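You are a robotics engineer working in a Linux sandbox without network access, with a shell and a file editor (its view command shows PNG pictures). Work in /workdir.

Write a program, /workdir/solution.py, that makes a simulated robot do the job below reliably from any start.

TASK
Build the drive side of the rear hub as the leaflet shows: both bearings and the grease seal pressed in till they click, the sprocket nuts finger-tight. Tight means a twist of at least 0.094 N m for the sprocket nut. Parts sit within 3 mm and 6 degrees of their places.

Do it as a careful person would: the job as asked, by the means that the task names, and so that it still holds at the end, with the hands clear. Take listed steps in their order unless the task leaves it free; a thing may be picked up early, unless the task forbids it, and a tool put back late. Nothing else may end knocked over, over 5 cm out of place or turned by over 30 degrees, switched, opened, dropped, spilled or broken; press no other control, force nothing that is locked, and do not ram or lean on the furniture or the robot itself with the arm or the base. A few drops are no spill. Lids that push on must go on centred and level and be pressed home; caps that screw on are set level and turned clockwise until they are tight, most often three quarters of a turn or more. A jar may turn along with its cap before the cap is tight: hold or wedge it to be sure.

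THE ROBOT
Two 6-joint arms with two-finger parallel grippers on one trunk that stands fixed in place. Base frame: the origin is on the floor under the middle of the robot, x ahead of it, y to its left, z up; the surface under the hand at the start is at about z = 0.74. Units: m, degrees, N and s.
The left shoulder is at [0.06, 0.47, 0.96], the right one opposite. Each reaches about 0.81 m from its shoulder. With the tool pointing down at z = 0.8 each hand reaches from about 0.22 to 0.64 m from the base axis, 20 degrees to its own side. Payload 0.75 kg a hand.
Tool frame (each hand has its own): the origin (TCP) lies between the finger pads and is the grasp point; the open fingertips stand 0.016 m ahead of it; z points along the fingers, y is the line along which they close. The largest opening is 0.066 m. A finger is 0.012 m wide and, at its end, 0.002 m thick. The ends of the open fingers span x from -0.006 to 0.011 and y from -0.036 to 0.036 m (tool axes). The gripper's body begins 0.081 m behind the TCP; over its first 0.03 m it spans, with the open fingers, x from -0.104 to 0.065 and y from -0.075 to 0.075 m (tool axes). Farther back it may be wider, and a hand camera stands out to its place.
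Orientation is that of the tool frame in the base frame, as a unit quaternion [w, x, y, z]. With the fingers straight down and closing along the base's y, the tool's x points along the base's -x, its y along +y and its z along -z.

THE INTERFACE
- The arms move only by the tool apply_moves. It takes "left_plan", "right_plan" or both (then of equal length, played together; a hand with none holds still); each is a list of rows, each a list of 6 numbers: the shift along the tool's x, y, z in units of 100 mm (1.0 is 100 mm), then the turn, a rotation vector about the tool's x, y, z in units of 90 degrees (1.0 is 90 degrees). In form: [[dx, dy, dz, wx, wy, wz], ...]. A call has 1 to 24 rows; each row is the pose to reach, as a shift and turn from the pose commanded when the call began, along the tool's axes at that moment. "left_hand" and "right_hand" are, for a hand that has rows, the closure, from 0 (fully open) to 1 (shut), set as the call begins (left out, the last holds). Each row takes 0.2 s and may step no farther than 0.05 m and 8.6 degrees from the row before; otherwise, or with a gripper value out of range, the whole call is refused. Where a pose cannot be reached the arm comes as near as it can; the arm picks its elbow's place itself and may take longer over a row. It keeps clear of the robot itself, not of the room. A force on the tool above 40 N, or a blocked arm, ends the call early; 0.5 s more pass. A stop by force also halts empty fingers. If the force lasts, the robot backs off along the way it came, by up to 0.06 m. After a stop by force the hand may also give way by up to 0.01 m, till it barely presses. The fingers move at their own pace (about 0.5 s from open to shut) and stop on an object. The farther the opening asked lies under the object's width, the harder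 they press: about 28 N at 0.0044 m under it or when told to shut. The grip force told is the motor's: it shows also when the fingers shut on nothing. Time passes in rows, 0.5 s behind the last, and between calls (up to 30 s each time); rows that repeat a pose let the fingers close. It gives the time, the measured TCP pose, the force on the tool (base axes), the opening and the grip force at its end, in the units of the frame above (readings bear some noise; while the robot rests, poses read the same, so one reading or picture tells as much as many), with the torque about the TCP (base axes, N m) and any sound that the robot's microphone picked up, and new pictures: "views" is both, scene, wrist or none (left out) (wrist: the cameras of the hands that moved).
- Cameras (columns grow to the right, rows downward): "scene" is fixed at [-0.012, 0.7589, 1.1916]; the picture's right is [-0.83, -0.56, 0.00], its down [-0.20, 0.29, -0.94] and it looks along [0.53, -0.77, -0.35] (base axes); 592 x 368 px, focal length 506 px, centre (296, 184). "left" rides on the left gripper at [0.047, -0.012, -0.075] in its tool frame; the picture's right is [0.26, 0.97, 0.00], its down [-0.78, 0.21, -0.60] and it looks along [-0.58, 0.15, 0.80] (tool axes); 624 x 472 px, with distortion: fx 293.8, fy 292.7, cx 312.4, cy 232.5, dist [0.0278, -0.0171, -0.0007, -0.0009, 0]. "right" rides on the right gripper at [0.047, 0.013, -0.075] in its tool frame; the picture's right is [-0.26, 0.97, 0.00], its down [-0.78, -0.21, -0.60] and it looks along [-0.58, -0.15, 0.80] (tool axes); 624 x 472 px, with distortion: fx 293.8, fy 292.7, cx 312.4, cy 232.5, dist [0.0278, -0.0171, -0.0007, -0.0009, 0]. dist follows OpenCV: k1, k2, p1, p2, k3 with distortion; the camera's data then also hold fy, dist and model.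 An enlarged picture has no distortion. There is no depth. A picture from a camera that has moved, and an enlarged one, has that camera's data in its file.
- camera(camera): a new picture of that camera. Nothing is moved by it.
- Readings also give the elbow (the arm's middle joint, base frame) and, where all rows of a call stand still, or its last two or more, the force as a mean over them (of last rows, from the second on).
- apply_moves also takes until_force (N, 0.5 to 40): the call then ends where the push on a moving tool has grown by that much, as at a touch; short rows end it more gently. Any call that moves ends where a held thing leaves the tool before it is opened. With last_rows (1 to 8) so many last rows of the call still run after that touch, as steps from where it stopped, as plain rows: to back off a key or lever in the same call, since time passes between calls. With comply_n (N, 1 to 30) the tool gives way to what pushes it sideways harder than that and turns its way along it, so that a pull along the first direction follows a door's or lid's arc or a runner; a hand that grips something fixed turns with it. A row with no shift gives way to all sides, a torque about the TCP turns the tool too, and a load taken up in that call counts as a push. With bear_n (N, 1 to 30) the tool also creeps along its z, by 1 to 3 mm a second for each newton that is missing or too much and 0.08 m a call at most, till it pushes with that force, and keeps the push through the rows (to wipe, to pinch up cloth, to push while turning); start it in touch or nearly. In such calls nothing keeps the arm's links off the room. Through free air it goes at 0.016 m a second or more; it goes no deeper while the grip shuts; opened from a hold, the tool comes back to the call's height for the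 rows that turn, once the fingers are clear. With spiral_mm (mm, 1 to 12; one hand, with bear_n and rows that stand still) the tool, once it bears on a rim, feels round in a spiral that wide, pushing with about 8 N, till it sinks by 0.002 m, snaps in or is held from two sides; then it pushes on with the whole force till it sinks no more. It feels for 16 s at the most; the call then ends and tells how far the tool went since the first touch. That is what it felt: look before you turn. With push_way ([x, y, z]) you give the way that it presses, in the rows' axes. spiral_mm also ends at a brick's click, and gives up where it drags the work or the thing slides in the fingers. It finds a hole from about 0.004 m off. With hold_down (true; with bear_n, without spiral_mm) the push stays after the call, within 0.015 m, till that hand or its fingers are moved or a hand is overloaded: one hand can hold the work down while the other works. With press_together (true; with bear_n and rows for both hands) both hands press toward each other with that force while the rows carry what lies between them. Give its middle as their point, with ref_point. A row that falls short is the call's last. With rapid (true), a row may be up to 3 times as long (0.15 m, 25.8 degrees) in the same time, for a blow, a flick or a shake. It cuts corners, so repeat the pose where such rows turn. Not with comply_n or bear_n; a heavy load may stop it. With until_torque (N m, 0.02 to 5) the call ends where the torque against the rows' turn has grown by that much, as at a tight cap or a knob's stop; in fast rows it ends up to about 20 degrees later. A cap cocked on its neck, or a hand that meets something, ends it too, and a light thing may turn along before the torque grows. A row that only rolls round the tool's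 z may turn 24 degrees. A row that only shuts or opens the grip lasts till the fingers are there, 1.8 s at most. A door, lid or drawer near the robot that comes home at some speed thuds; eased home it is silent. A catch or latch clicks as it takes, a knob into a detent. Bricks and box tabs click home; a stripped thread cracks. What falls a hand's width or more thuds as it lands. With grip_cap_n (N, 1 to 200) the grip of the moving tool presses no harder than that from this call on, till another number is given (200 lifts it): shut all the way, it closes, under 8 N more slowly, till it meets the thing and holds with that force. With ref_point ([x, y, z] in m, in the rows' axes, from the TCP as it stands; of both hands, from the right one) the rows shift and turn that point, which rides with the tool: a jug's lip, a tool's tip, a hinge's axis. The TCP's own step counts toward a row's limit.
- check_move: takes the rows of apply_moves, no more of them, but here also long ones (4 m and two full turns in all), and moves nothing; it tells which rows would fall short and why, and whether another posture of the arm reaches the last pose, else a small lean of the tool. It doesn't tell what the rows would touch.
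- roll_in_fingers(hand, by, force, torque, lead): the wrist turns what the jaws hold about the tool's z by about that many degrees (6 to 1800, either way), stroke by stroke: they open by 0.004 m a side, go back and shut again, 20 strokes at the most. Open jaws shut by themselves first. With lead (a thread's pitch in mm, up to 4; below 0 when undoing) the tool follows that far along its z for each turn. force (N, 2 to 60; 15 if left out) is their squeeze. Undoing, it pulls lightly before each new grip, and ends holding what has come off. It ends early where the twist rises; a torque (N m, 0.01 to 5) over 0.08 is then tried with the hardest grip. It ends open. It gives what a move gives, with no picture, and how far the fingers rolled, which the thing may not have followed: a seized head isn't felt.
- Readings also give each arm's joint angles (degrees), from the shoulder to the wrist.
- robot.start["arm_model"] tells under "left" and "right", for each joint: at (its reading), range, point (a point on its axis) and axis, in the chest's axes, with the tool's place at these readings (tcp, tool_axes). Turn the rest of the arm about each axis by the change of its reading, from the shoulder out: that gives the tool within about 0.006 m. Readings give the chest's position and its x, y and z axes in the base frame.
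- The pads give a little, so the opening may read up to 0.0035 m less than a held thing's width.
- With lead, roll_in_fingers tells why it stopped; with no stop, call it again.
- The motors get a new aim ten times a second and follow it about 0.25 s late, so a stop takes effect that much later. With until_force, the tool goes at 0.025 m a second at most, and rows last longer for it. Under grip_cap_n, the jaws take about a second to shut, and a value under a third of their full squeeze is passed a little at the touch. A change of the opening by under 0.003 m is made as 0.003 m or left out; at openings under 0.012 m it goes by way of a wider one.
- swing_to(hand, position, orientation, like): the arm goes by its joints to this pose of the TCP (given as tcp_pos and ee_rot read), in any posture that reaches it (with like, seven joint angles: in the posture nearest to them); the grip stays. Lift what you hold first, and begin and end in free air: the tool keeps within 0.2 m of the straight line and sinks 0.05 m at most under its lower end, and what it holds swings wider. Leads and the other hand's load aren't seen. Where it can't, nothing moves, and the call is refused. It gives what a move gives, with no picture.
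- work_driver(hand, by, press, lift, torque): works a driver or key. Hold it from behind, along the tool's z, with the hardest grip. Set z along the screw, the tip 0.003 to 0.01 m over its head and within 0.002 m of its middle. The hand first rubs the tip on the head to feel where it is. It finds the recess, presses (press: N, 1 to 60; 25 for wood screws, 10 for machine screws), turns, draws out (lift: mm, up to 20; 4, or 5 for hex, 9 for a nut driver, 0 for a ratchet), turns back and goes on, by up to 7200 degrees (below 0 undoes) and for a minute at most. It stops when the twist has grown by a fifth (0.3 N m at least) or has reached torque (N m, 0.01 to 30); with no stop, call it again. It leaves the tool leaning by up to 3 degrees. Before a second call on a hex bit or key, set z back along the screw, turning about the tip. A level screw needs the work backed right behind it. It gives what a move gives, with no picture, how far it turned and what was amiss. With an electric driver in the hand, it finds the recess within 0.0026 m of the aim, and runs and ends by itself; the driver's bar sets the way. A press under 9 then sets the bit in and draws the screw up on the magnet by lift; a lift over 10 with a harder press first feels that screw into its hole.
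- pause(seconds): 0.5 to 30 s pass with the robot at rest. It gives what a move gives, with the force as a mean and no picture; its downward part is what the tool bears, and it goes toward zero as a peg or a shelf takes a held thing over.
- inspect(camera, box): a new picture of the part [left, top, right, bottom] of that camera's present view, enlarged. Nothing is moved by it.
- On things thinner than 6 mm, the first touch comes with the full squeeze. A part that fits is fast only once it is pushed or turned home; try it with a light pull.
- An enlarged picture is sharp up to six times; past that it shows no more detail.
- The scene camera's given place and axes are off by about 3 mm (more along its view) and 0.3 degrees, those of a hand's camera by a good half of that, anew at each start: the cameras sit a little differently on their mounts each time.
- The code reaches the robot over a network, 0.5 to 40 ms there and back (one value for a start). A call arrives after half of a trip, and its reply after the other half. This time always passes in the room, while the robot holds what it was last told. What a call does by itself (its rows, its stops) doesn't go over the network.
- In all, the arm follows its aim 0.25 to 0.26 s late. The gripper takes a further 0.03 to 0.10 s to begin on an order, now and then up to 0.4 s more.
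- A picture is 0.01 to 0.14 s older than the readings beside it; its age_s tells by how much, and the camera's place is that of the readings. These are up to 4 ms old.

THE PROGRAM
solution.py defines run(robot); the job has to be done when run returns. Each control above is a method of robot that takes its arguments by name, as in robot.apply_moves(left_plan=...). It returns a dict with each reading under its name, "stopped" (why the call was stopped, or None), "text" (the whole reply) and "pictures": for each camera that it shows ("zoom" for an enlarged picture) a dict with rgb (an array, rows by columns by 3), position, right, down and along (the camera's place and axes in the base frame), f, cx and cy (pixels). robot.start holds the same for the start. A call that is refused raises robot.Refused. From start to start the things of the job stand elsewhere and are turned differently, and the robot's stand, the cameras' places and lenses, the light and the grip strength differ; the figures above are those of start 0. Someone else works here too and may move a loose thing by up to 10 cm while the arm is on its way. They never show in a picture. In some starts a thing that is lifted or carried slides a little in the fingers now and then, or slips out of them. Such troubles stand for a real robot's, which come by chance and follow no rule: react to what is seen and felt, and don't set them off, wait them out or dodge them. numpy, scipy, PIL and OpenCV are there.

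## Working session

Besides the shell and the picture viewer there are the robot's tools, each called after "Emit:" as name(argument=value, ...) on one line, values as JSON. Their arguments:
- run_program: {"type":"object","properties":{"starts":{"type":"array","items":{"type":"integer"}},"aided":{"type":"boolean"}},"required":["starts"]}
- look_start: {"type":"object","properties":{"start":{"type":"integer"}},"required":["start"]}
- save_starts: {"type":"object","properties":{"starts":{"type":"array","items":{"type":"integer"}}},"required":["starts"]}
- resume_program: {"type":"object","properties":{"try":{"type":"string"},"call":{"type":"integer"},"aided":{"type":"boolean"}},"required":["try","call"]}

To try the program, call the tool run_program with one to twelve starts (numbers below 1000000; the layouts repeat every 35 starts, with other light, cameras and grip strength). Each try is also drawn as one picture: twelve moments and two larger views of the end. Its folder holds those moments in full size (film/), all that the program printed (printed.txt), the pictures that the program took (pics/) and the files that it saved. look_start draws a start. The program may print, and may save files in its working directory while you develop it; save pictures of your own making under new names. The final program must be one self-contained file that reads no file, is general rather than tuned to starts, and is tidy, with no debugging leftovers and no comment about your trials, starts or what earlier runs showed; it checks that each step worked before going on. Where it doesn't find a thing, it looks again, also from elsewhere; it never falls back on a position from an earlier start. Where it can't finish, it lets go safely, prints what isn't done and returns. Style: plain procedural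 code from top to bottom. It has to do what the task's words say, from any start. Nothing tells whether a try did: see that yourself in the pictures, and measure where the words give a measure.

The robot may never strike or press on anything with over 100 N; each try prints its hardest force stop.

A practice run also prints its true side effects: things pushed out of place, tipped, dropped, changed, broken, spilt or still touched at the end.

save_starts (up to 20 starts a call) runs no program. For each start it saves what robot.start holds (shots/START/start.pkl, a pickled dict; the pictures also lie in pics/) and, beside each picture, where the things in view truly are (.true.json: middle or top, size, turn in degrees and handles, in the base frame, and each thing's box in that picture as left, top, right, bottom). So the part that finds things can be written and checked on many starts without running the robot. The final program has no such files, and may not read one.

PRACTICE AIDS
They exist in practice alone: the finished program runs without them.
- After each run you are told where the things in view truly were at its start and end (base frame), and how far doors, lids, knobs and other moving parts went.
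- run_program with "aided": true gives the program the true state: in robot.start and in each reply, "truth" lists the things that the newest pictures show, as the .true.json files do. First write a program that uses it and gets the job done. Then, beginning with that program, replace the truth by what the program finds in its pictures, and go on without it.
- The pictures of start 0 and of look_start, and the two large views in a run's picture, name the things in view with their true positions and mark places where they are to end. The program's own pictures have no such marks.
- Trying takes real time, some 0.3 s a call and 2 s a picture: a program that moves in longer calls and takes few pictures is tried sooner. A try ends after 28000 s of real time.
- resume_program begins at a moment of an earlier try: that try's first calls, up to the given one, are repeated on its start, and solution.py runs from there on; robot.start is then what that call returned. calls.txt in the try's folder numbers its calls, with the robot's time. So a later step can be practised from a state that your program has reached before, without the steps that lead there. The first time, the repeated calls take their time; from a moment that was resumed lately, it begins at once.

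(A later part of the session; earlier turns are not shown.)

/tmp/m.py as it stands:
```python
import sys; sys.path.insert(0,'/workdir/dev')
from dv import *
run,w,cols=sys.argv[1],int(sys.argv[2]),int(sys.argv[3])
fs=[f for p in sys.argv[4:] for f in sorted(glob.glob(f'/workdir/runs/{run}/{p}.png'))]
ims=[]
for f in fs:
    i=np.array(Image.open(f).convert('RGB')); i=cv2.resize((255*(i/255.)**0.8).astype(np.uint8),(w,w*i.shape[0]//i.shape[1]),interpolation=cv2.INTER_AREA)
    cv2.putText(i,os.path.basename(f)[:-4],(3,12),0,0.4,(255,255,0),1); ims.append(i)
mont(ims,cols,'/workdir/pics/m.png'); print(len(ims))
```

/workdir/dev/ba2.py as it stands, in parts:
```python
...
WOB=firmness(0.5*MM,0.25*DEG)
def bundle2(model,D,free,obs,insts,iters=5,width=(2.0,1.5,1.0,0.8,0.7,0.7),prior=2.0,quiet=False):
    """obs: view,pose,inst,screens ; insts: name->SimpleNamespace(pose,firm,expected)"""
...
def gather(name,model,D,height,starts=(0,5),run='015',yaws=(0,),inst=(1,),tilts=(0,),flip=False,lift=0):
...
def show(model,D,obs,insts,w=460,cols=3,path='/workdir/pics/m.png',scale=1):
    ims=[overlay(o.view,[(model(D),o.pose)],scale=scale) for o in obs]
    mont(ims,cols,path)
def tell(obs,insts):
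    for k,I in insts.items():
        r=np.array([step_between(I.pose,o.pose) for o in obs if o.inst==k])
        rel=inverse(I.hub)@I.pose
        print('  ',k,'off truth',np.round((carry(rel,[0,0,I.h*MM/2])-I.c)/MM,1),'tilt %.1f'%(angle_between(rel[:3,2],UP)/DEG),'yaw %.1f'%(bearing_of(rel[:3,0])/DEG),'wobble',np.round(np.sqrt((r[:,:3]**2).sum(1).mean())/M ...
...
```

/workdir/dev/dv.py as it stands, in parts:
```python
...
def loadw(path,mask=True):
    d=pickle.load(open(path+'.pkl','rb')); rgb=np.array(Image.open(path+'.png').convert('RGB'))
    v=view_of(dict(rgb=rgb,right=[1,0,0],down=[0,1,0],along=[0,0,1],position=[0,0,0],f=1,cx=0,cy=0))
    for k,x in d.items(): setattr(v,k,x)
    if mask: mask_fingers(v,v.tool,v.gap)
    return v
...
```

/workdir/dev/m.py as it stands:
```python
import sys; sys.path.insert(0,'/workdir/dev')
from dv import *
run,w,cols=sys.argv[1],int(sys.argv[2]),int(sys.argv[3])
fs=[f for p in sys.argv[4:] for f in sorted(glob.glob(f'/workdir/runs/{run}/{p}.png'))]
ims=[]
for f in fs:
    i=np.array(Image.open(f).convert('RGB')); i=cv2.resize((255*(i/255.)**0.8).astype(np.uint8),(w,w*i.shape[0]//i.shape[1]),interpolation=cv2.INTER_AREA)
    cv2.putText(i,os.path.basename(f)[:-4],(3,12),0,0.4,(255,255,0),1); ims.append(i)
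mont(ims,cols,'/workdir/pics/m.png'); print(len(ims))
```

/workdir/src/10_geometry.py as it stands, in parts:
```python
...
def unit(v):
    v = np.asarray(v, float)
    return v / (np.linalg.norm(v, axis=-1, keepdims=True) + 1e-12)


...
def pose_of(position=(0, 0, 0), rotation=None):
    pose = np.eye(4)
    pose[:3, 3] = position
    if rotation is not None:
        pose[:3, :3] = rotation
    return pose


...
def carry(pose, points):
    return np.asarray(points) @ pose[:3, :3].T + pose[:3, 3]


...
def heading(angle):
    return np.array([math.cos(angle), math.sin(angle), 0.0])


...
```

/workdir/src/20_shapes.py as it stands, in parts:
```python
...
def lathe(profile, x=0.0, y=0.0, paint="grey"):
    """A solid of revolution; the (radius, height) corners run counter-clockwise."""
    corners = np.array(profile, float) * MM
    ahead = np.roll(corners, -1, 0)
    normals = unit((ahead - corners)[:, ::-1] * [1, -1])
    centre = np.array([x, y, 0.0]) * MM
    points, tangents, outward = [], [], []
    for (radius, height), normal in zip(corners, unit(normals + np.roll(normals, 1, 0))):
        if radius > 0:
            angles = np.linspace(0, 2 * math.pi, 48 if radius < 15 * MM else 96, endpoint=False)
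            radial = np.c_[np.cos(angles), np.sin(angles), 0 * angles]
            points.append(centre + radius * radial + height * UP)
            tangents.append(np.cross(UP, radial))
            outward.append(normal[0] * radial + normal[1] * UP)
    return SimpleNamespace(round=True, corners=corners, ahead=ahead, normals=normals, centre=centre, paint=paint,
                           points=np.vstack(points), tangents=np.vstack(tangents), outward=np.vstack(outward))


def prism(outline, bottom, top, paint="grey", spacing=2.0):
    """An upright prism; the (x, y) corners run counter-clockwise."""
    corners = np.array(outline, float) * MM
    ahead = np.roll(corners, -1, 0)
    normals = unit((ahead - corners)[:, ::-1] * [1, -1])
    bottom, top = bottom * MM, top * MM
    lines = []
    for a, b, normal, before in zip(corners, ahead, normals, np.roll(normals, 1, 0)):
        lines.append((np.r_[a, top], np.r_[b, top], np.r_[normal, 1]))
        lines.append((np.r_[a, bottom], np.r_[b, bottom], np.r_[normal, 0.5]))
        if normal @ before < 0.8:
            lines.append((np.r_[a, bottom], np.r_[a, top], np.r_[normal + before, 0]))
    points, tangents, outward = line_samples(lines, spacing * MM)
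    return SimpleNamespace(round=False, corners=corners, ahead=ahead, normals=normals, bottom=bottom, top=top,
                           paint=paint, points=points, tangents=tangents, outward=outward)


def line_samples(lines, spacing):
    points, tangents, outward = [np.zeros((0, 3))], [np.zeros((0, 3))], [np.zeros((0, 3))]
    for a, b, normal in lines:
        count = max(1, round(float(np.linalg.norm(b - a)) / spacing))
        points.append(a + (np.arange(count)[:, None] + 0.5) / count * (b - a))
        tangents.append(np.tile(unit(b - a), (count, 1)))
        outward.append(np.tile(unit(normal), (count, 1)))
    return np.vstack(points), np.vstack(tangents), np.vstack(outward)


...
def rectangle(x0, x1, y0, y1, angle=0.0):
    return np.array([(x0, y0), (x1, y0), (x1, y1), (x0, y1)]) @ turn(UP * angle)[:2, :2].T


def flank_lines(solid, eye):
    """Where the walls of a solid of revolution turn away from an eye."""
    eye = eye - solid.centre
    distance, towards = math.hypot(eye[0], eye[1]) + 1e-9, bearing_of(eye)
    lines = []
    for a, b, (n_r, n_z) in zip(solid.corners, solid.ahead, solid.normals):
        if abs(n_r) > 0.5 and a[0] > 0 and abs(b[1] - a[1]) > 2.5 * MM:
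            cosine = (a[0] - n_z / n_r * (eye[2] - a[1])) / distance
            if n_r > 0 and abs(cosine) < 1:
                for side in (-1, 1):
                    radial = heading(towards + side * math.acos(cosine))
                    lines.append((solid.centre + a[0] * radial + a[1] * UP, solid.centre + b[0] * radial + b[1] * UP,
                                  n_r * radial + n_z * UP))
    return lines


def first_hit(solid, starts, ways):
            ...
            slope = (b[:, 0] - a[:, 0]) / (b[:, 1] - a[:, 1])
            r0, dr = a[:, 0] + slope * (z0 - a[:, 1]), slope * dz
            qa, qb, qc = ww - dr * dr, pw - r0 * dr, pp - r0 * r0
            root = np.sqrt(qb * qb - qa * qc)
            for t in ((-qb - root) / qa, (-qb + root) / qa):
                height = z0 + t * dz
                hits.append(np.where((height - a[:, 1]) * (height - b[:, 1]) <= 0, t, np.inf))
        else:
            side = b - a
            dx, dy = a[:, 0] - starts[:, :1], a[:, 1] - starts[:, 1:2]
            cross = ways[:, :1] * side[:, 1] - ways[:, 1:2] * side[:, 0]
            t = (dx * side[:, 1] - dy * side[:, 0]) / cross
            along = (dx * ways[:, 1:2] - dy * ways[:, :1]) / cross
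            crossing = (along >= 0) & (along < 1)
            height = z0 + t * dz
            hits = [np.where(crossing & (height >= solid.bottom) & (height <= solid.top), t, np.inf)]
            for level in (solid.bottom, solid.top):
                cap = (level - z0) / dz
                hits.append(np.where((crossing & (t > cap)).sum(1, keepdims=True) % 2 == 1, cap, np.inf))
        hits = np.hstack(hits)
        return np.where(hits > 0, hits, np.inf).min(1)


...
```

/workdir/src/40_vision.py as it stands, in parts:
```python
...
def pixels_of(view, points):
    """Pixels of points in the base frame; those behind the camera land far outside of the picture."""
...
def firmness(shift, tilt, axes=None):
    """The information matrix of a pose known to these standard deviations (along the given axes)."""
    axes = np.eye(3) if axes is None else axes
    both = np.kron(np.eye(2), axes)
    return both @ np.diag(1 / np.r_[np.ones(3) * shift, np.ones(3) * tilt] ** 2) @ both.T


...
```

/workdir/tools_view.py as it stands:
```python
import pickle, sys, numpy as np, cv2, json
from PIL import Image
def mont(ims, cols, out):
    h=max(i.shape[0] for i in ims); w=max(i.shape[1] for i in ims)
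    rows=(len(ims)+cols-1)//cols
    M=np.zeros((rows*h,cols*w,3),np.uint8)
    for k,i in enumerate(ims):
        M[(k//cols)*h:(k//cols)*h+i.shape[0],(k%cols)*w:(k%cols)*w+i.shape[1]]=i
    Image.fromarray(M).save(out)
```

View /workdir/pics/m.png

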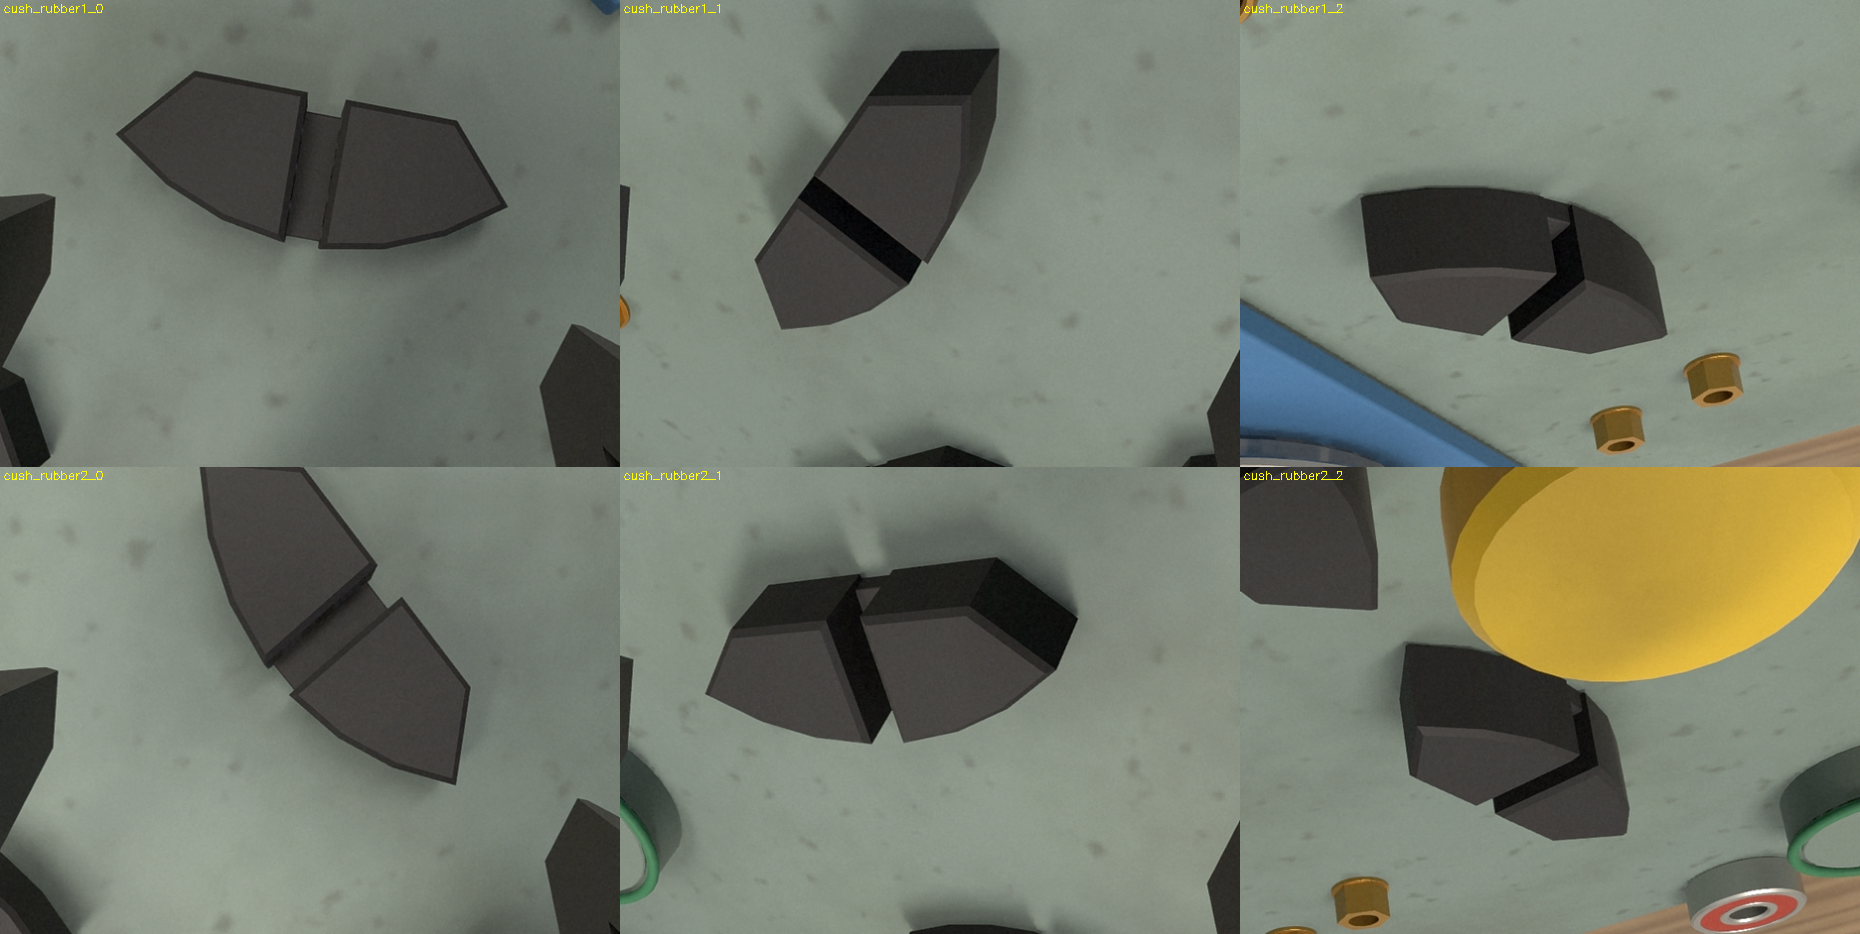

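```bash
cd /workdir && python3 - <<'EOF'
s=open('src/20_shapes.py').read()
a=s.index("def prism("); b=s.index("def line_samples")
s=s[:a]+'''def prism(outline, bottom, top, paint="grey", spacing=2.0, bevel=0.0, holes=()):
    """An upright prism with bevelled top edges; the (x, y) corners of each loop run counter-clockwise."""
    loops = [np.array(outline, float) * MM] + [np.array(hole, float)[::-1] * MM for hole in holes]
    corners, ahead, behind = (np.vstack([np.roll(loop, k, 0) for loop in loops]) for k in (0, -1, 1))
    normals, before = (unit(side[:, ::-1] * [1, -1]) for side in (ahead - corners, corners - behind))
    bottom, top, bevel = bottom * MM, top * MM, bevel * MM
    inset = corners - bevel * (normals + before) / (1 + (normals * before).sum(1, keepdims=True))
    lines = []
    for k, (a, b, normal) in enumerate(zip(corners, ahead, normals)):
        lines.append((np.r_[a, top - bevel], np.r_[b, top - bevel], np.r_[normal, 1]))
        lines.append((np.r_[a, bottom], np.r_[b, bottom], np.r_[normal, 0.5]))
        if bevel:
            lines.append((np.r_[inset[k], top], np.r_[inset[(k + 1) % len(inset)], top], UP))
        if normal @ before[k] < 0.8 and top - bottom > 7 * MM:
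            lines.append((np.r_[a, bottom], np.r_[a, top - bevel], np.r_[normal + before[k], 0]))
    points, tangents, outward = line_samples(lines, spacing * MM)
    return SimpleNamespace(round=False, corners=corners, ahead=ahead, normals=normals, bottom=bottom, top=top,
                           bevel=bevel, paint=paint, points=points, tangents=tangents, outward=outward)


'''+s[b:]
s=s.replace("(height >= solid.bottom) & (height <= solid.top), t","(height >= solid.bottom) & (height <= top), t").replace("for level in (solid.bottom, solid.top):","for level in (solid.bottom, top):").replace("            side = b - a\n            dx","            side, top = b - a, solid.top - solid.bevel\n            dx")
s=s.replace('''def flank_lines''','''def polygon(radius, count, angle=0.0, middle=(0, 0)):
    return [(radius * heading(angle + k * 2 * math.pi / count))[:2] + middle for k in range(count)]


def flank_lines''')
open('src/20_shapes.py','w').write(s)
EOF
cat > dev/rect.py <<'EOF'
from dv import *
def rectify(v,pose,half,res=0.16):
    g=(np.arange(-half,half,res))*MM; X,Y=np.meshgrid(g,-g)
    px=pixels_of(v,carry(pose,np.stack([X,Y,0*X],-1))).astype(np.float32)
    im=cv2.remap(v.rgb,px,None,cv2.INTER_CUBIC); im=(255*(im/255.)**0.8).astype(np.uint8)
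    for t in range(-int(half)//10*10+10,int(half),10):
        k=int(round((t+half)/res)); im[k,::4]=(255,0,0) if t==0 else (0,0,255); im[::4,k]=(255,0,0) if t==0 else (0,0,255)
    return im
if __name__=='__main__':
    ims=[]
    for n,z in (('rear_sprocket1_0',.016),('sprocket_carrier1_0',.022)):
        v=loadw('/workdir/runs/015_start5/'+n); c=v.c-[.58,0,.749]; c[2]=z
        ims.append(rectify(v,v.hub@pose_of(c),76))
    Image.fromarray(np.hstack(ims)).save('/workdir/pics/m.png')
EOF
cd dev; python3 rect.py
```

```text
(no output)
```

View /workdir/pics/m.png

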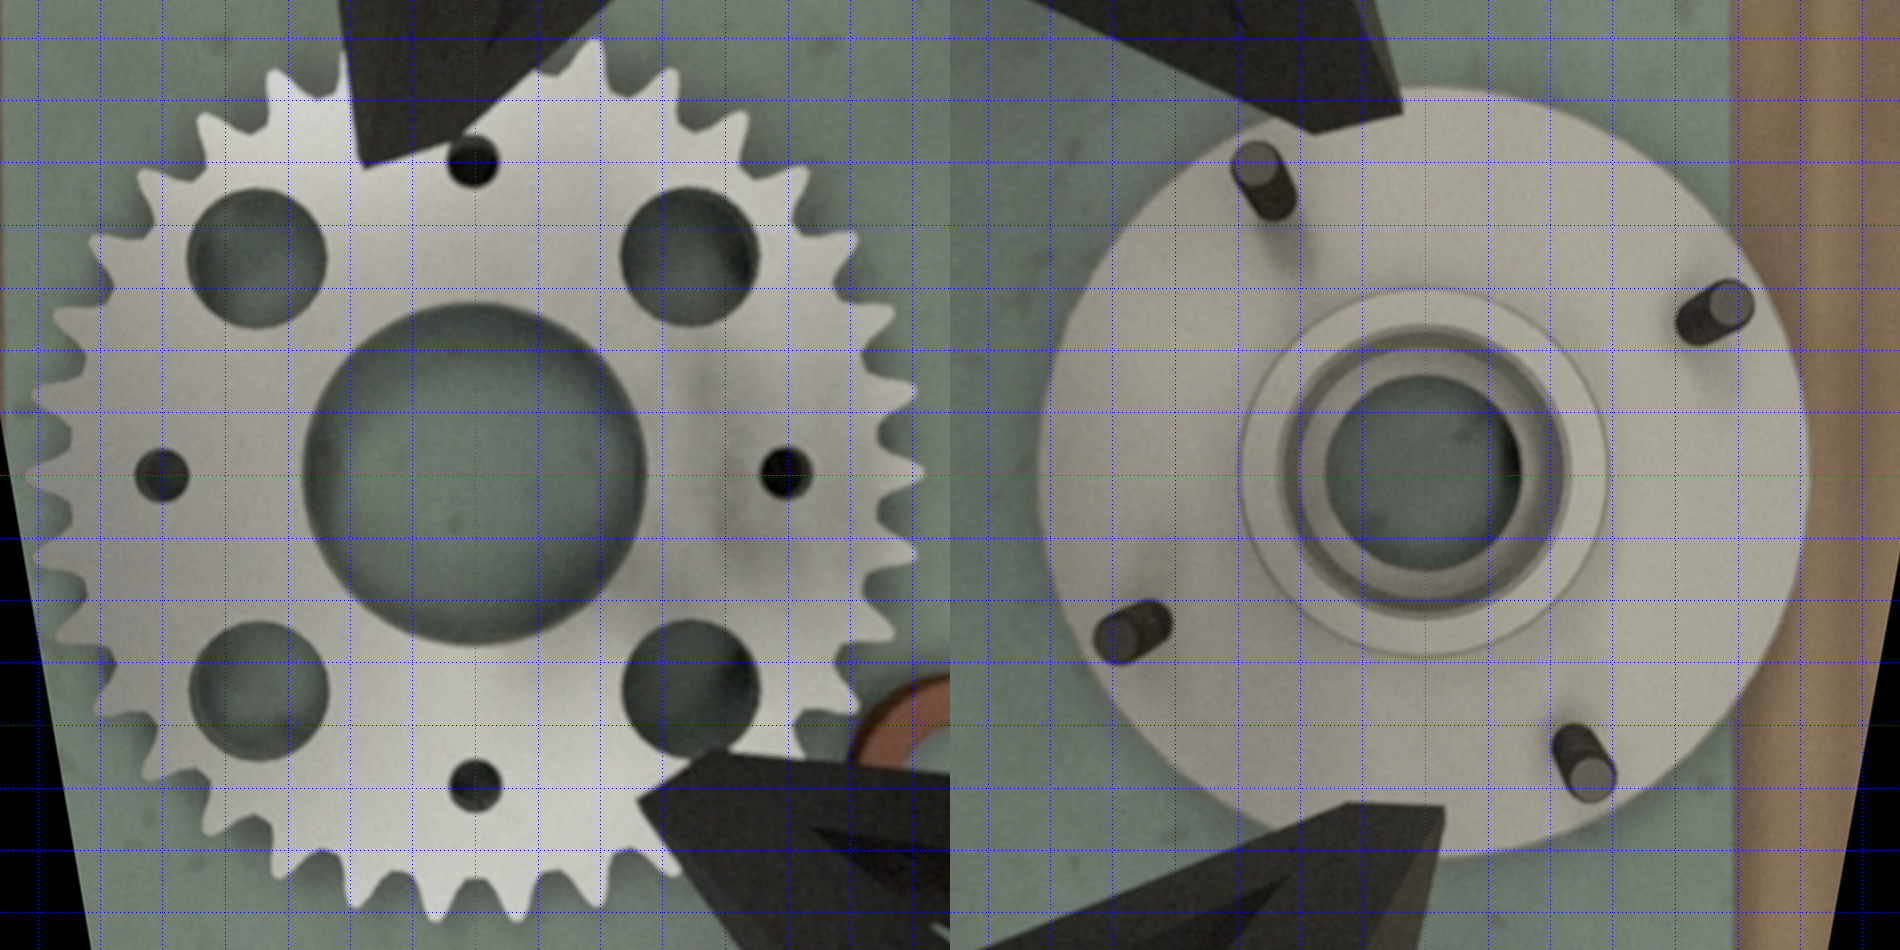

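```bash
cd /workdir && cat > dev/fit2.py <<'EOF'
from ba2 import *
def spr(D):
    p=2*math.pi/34
    out=[(r*heading((k+f)*p))[:2] for k in range(34) for f,r in ((-D['a']/10,D['tip']),(D['a']/10,D['tip']),(D['b']/10,D['mid']),(.5,D['root']),(1-D['b']/10,D['mid']))]
    holes=[polygon(D['c'],40)]+[polygon(D['s'],12,0,D['S']*heading(k*90*DEG)[:2]) for k in range(4)]+[polygon(D['g'],24,0,D['G']*heading((45+k*90)*DEG)[:2]) for k in range(4)]
    return [prism(out,0,D['h'],holes=holes,spacing=3.7)]
def car(D):
    S=[lathe([(D['i'],D['p0']),(D['R'],D['p0']),(D['R'],D['p1']-D['cr']),(D['R']-D['cr'],D['p1']),(D['o'],D['p1']),(D['o'],D['h']-D['co']),(D['o']-D['co'],D['h']),(D['b']+D['ci'],D['h']),(D['b'],D['h']-D['ci']),(D['b'],D['seat']),(D['i'],D['seat'])])]
    return S+[lathe([(0,D['p1']),(D['s'],D['p1']),(D['s'],D['t']-D['cs']),(D['s']-D['cs'],D['t']),(0,D['t'])],*(D['S']*heading(k*90*DEG)[:2])) for k in range(4)]
def nut(D):
    return [lathe([(D['i'],0),(D['f'],0),(D['f'],D['t']),(D['i'],D['t'])]),prism(polygon(D['x'],6),D['t'],D['h'],holes=[polygon(D['i'],20)],spacing=0.53)]
def rub(D):
    half=np.array([(D['x0'],D['s']),(D['x1'],D['s']),(D['x2'],D['y2']),(D['x3'],D['y3']),(D['x4'],D['y4']),(D['x5'],D['y5'])])
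    return [prism(half,0,D['h'],bevel=D['c'],spacing=1.37),prism((half*[1,-1])[::-1],0,D['h'],bevel=D['c'],spacing=1.37),prism(rectangle(D['w0'],D['w1'],-D['s'],D['s']),0,D['w'],spacing=1.37)]
jobs=dict(rear_sprocket=(spr,dict(tip=72,mid=65.8,root=64.7,a=.7,b=3.3,c=27.5,s=4.4,S=50,g=11.2,G=49,h=6),dict(yaws=(0,))),
 sprocket_carrier=(car,dict(i=15.5,p0=15,p1=21,R=62.5,cr=.7,o=26.8,h=40,co=.7,b=20.1,ci=1,seat=21,s=4,t=39,cs=.7,S=50),dict(yaws=())),
 sprocket_nut=(nut,dict(i=4,f=7.5,t=1.5,x=7.4,h=10),dict(yaws=(0,10,20,30,40,50),inst=(1,2))),
 cush_rubber=(rub,dict(x0=-13.7,s=3.8,x1=14,x2=11.8,y2=15.8,x3=7.3,y3=27.2,x4=0,y4=38,x5=-13.7,y5=25,h=20,c=1,w0=-11,w1=12,w=2.5),dict(yaws=(),inst=(1,2))))
if __name__=='__main__':
  for name in sys.argv[1:] or jobs:
    model,D,kw=jobs[name]
    obs,insts=gather(name,model,D,D['h'],**kw); print(name,end=' ')
    D=bundle2(model,D,[k for k in D if (name,k) not in(('sprocket_carrier','h'),('cush_rubber','x1'))],obs,insts,iters=8,width=(3,2.5,2,1.5,1,.8,.7)); tell(obs,insts); show(model,D,obs[:6],insts,path=f'/workdir/pics/b_{name}.png')
EOF
cd dev && time python3 fit2.py
```

```text
rear_sprocket rms 0.34 tip=72.29, mid=65.59, root=64.62, a=0.80, b=3.00, c=27.73, s=4.38, S=50.12, g=11.32, G=49.12, h=5.89
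   (0, 1) off truth [-1.4  0.5 -0.1] tilt 0.2 yaw -0.0 wobble 0.24
   (5, 1) off truth [-0.4  0.3 -0.5] tilt 0.2 yaw 0.3 wobble 0.35
sprocket_carrier rms 0.60 i=15.95, p0=18.30, p1=22.71, R=62.56, cr=0.98, o=26.89, co=0.71, b=20.14, ci=0.04, seat=20.84, s=3.57, t=41.23, cs=0.50, S=50.11
   (0, 1) off truth [-0.9 -0.1 -0.6] tilt 0.2 yaw -90.0 wobble 0.26
   (5, 1) off truth [-0.1  0.2 -1.2] tilt 0.2 yaw 28.8 wobble 0.36
sprocket_nut rms 0.48 i=4.30, f=8.18, t=1.15, x=7.52, h=9.96
   (0, 1) off truth [-0.5  1.   1.8] tilt 0.3 yaw 18.2 wobble 0.41
   (0, 2) off truth [0.5 0.2 0.9] tilt 0.3 yaw 0.3 wobble 0.25
   (5, 1) off truth [ 0.4 -0.1  1.3] tilt 0.3 yaw 46.5 wobble 0.3
   (5, 2) off truth [0.9 0.3 1.1] tilt 0.3 yaw 39.8 wobble 0.44
cush_rubber rms 0.41 x0=-13.53, s=3.57, x2=11.91, y2=15.90, x3=7.37, y3=27.12, x4=-0.04, y4=37.88, x5=-13.55, y5=24.80, h=18.88, c=1.15, w0=-12.22, w1=12.65, w=3.70
   (0, 1) off truth [0.2 0.3 3. ] tilt 0.4 yaw 121.0 wobble 0.58
   (0, 2) off truth [0.5 0.5 3.8] tilt 0.5 yaw 101.0 wobble 0.84
   (5, 1) off truth [-0.8  0.3  1.9] tilt 0.3 yaw 91.3 wobble 0.21
   (5, 2) off truth [0.8 0.5 1.9] tilt 0.3 yaw -27.7 wobble 0.24
real	0m16.789s
user	0m16.672s
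sys	0m0.424s
```

View /workdir/pics/b_sprocket_carrier.png

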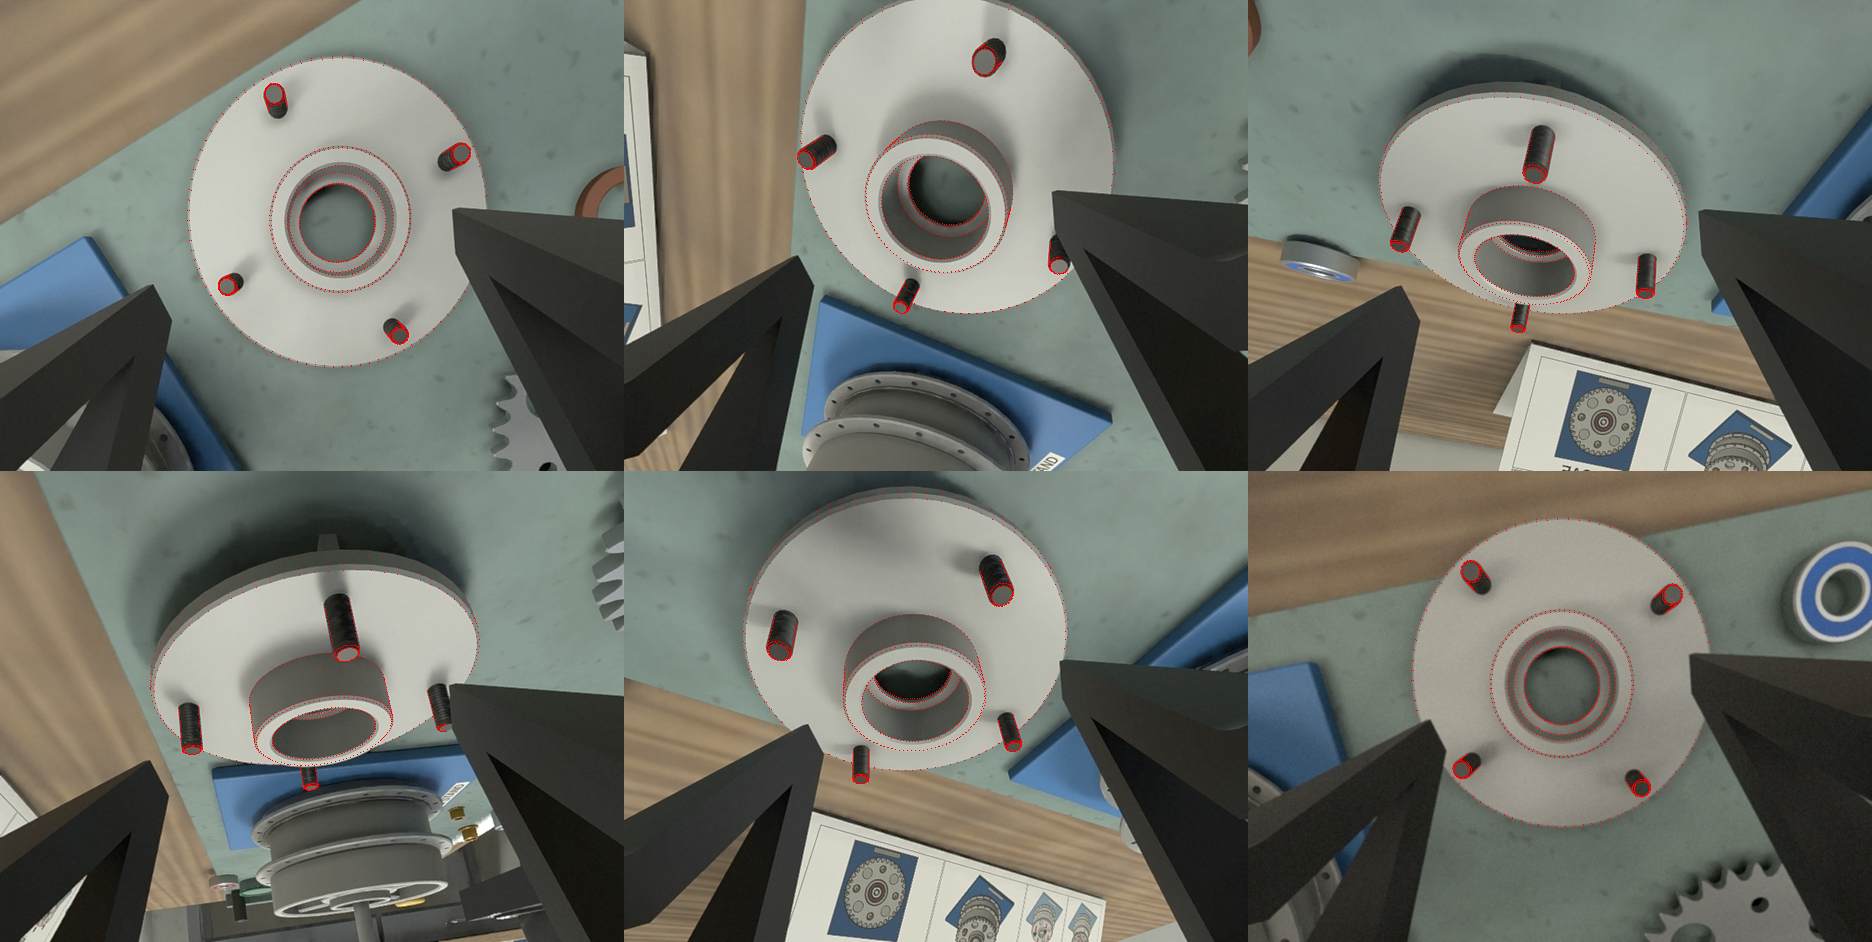

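```bash
cd /workdir && python3 - <<'EOF'
s=open('src/20_shapes.py').read()
s=s.replace("48 if radius < 15 * MM else 96, endpoint","20 if radius < 5 * MM else 48 if radius < 15 * MM else 96, endpoint")
open('src/20_shapes.py','w').write(s)
s=open('dev/fit2.py').read()
s=s.replace("dict(i=15.5,p0=15,p1=21,R=62.5,cr=.7,o=26.8,h=40,co=.7,b=20.1,ci=1,seat=21,s=4,t=39,cs=.7,S=50)","dict(i=15.95,p0=14.5,p1=21,R=62.5,cr=.7,o=26.9,h=38.8,co=.7,b=20.1,ci=.8,seat=19.6,s=3.6,t=40,cs=.5,S=50)").replace("('sprocket_carrier','h')","('sprocket_carrier','t')").replace("D['h'],**kw","D['t' if 'carr' in name else 'h'],**kw")
open('dev/fit2.py','w').write(s)
EOF
cd dev && python3 fit2.py sprocket_carrier; cd ..; python3 dev/m.py 015_start5 620 3 'boss1_[0-4]' 'hub1_[0-3]'
```

```text
sprocket_carrier rms 0.52 i=15.96, p0=17.32, p1=21.61, R=62.52, cr=0.96, o=26.89, h=38.69, co=0.44, b=20.19, ci=-0.01, seat=19.67, s=3.79, cs=0.80, S=50.05
   (0, 1) off truth [-0.9 -0.1  0.5] tilt 0.2 yaw -90.0 wobble 0.26
   (5, 1) off truth [-0.1  0.1 -0.1] tilt 0.2 yaw 28.8 wobble 0.32
9
```

View /workdir/pics/m.png

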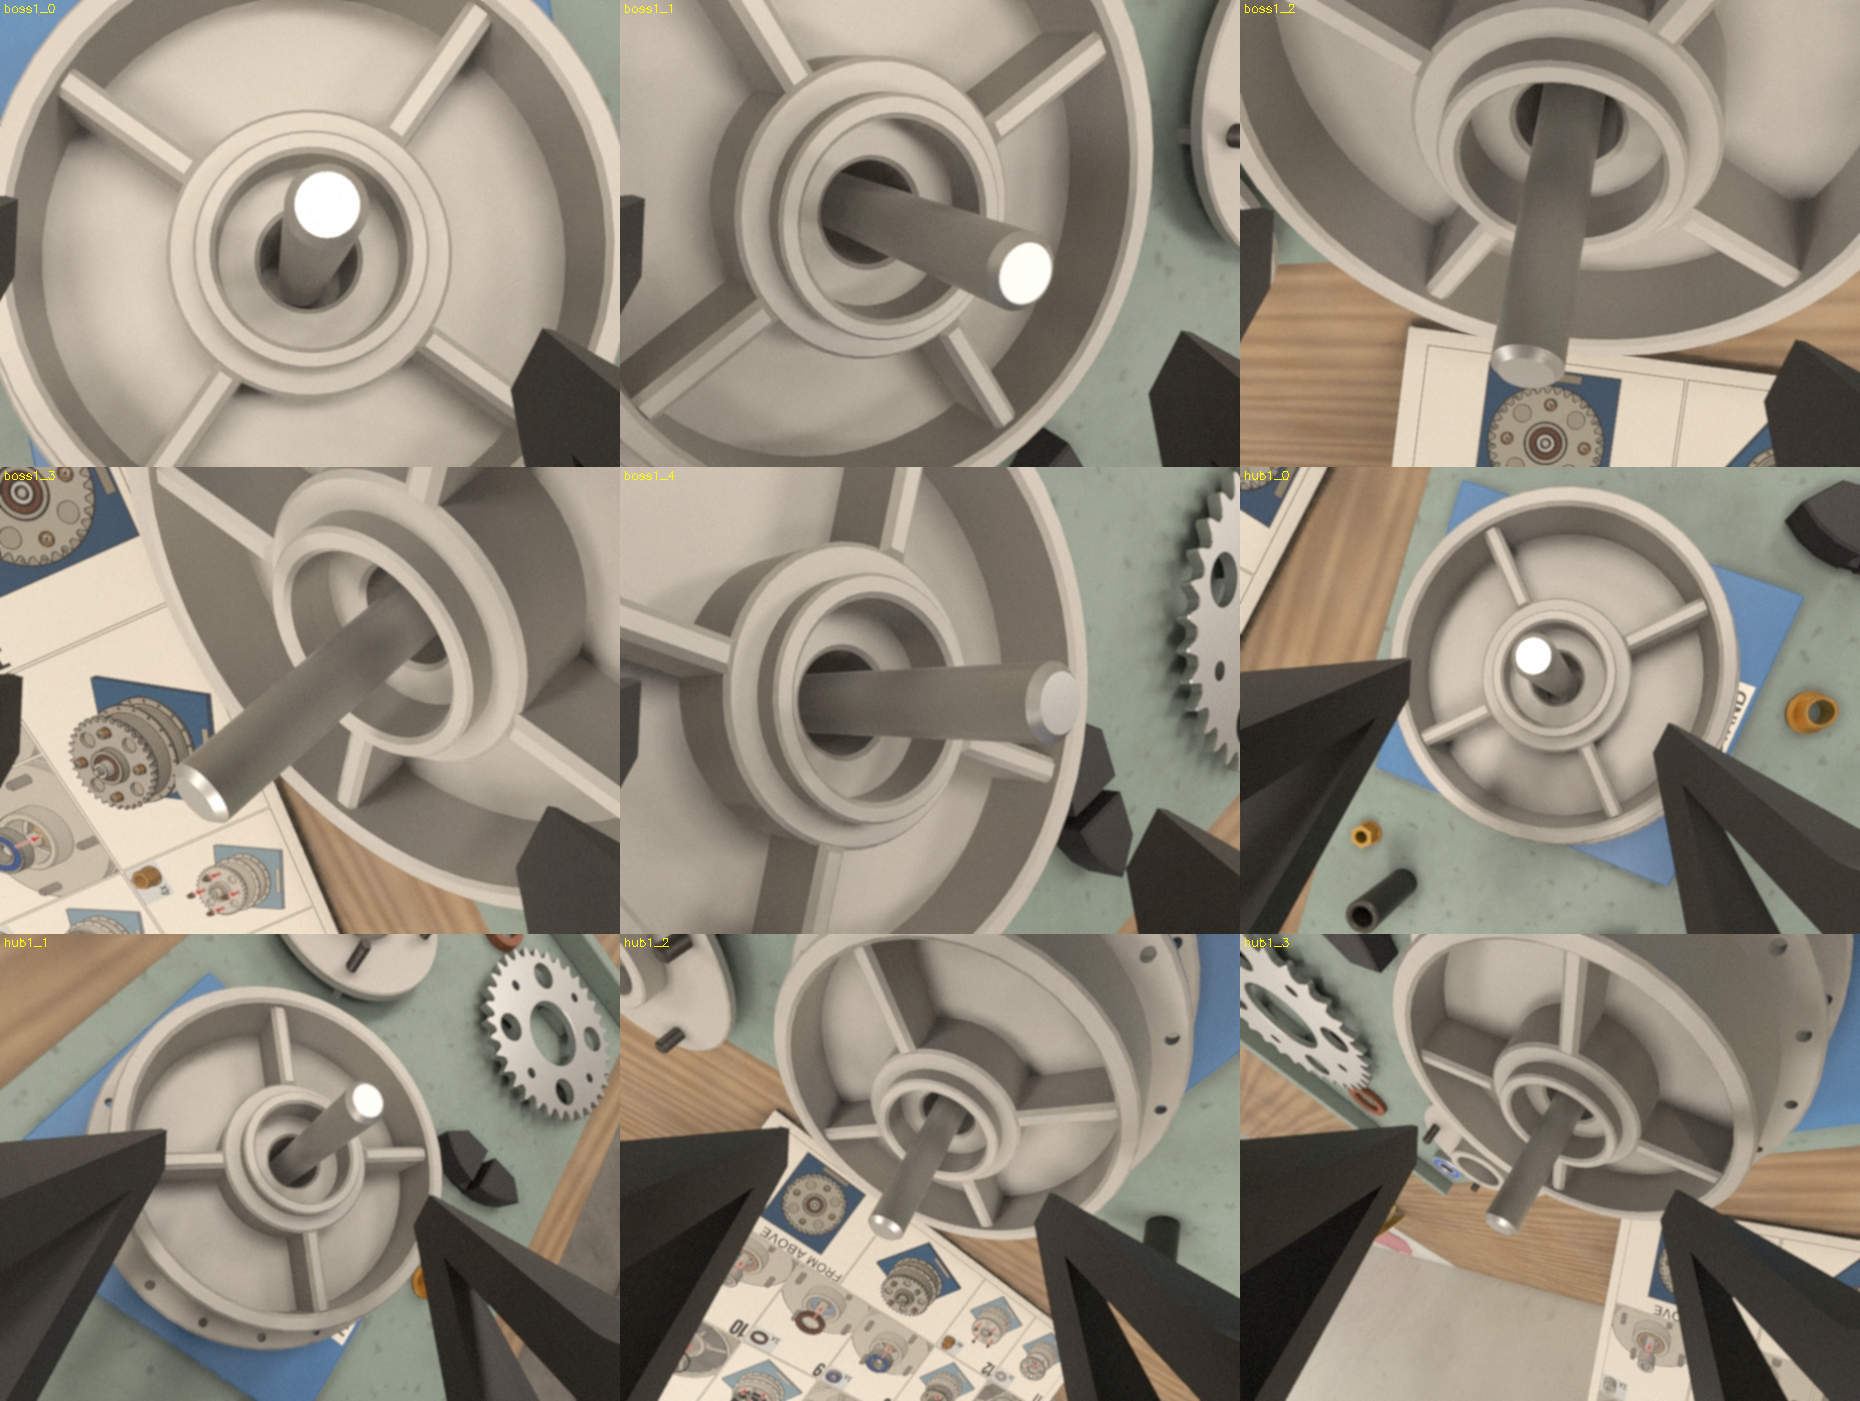

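```bash
cd /workdir && cat > dev/fit3.py <<'EOF'
from ba2 import *
def hub(D):
    g=SimpleNamespace(**D)
    S=[lathe([(0,50),(g.sr,50),(g.sr,g.st-g.sc),(g.sr-g.sd,g.st),(0,g.st)]),
       lathe([(g.b,g.f0),(g.F,g.f0),(g.F,g.f1),(g.W,g.f1),(g.W,g.f2),(g.F,g.f2),(g.F,g.f3),(g.R,g.f3),(g.R,g.top-g.cR),(g.R-g.cR,g.top),(g.r+g.cr,g.top),(g.r,g.top-g.cr),(g.r,g.fl),(g.s,g.fl),(g.s,g.sz-g.cs),(g.s-g.cs,g.sz),(g.o,g.sz),(g.o,g.bt-g.co),(g.o-g.co,g.bt),(g.i+g.ci,g.bt),(g.i,g.bt-g.ci),(g.i,g.seat),(g.b+g.cb,g.seat),(g.b,g.seat-g.cb)]),
       prism(rectangle(-g.px,g.px,-g.py,g.py),0,g.pz,spacing=4.13)]
    return S+[prism(rectangle(27,61,-g.w,g.w,(45+90*k)*DEG),g.fl,g.rt,spacing=2.3,bevel=g.rb) for k in range(4)]
D=dict(sr=6,st=128.6,sc=1.5,sd=1.5,b=10.3,f0=19.6,f1=22.6,F=75,W=62.5,f2=53.5,f3=56.5,R=64.7,top=83.5,cR=1,cr=1,r=59,fl=61.5,s=28.9,sz=80,cs=.7,o=23,bt=85.9,co=.7,i=18.6,ci=.7,seat=74.5,cb=.6,px=95,py=85,pz=10.5,w=3,rt=80.5,rb=1.3)
obs=[];insts={}
for s in (0,5):
    for f in sorted(glob.glob(f'/workdir/runs/015_start{s}/boss1_*.png')+glob.glob(f'/workdir/runs/015_start{s}/hub1_*.png')):
        v=loadw(f[:-4]); obs.append(SimpleNamespace(view=v,inst=s,pose=fit([v],hub(D),v.hub,WOB/9,search=8).pose))
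    insts[s]=SimpleNamespace(pose=v.hub,expected=v.hub,firm=firmness(.02,.3),hub=v.hub,c=np.zeros(3),h=0)
D=bundle2(hub,D,[k for k in D if k!='top'],obs,insts,iters=9,width=(2.5,2,1.5,1.2,1,.8,.7)); tell(obs,insts); show(hub,D,[obs[k] for k in (1,2,3,7,8,9)],insts)
EOF
cd dev && time python3 fit3.py
```

```text
rms 0.36 sr=6.03, st=128.59, sc=1.58, sd=1.48, b=10.27, f0=27.08, f1=21.98, F=75.05, W=62.50, f2=55.21, f3=55.32, R=64.96, cR=0.69, cr=1.24, r=58.91, fl=60.58, s=29.03, sz=79.51, cs=1.01, o=23.02, bt=85.72, co=0.71, i=18.72, ci=1.01, seat=73.59, cb=1.05, px=95.12, py=84.99, pz=9.24, w=3.08, rt=80.53, rb=1.52
   0 off truth [0.2 0.5 0.5] tilt 0.1 yaw 0.0 wobble 0.72
   5 off truth [ 0.1 -0.   0.1] tilt 0.1 yaw -0.2 wobble 0.22
real	0m8.475s
user	0m13.227s
sys	0m0.208s
```

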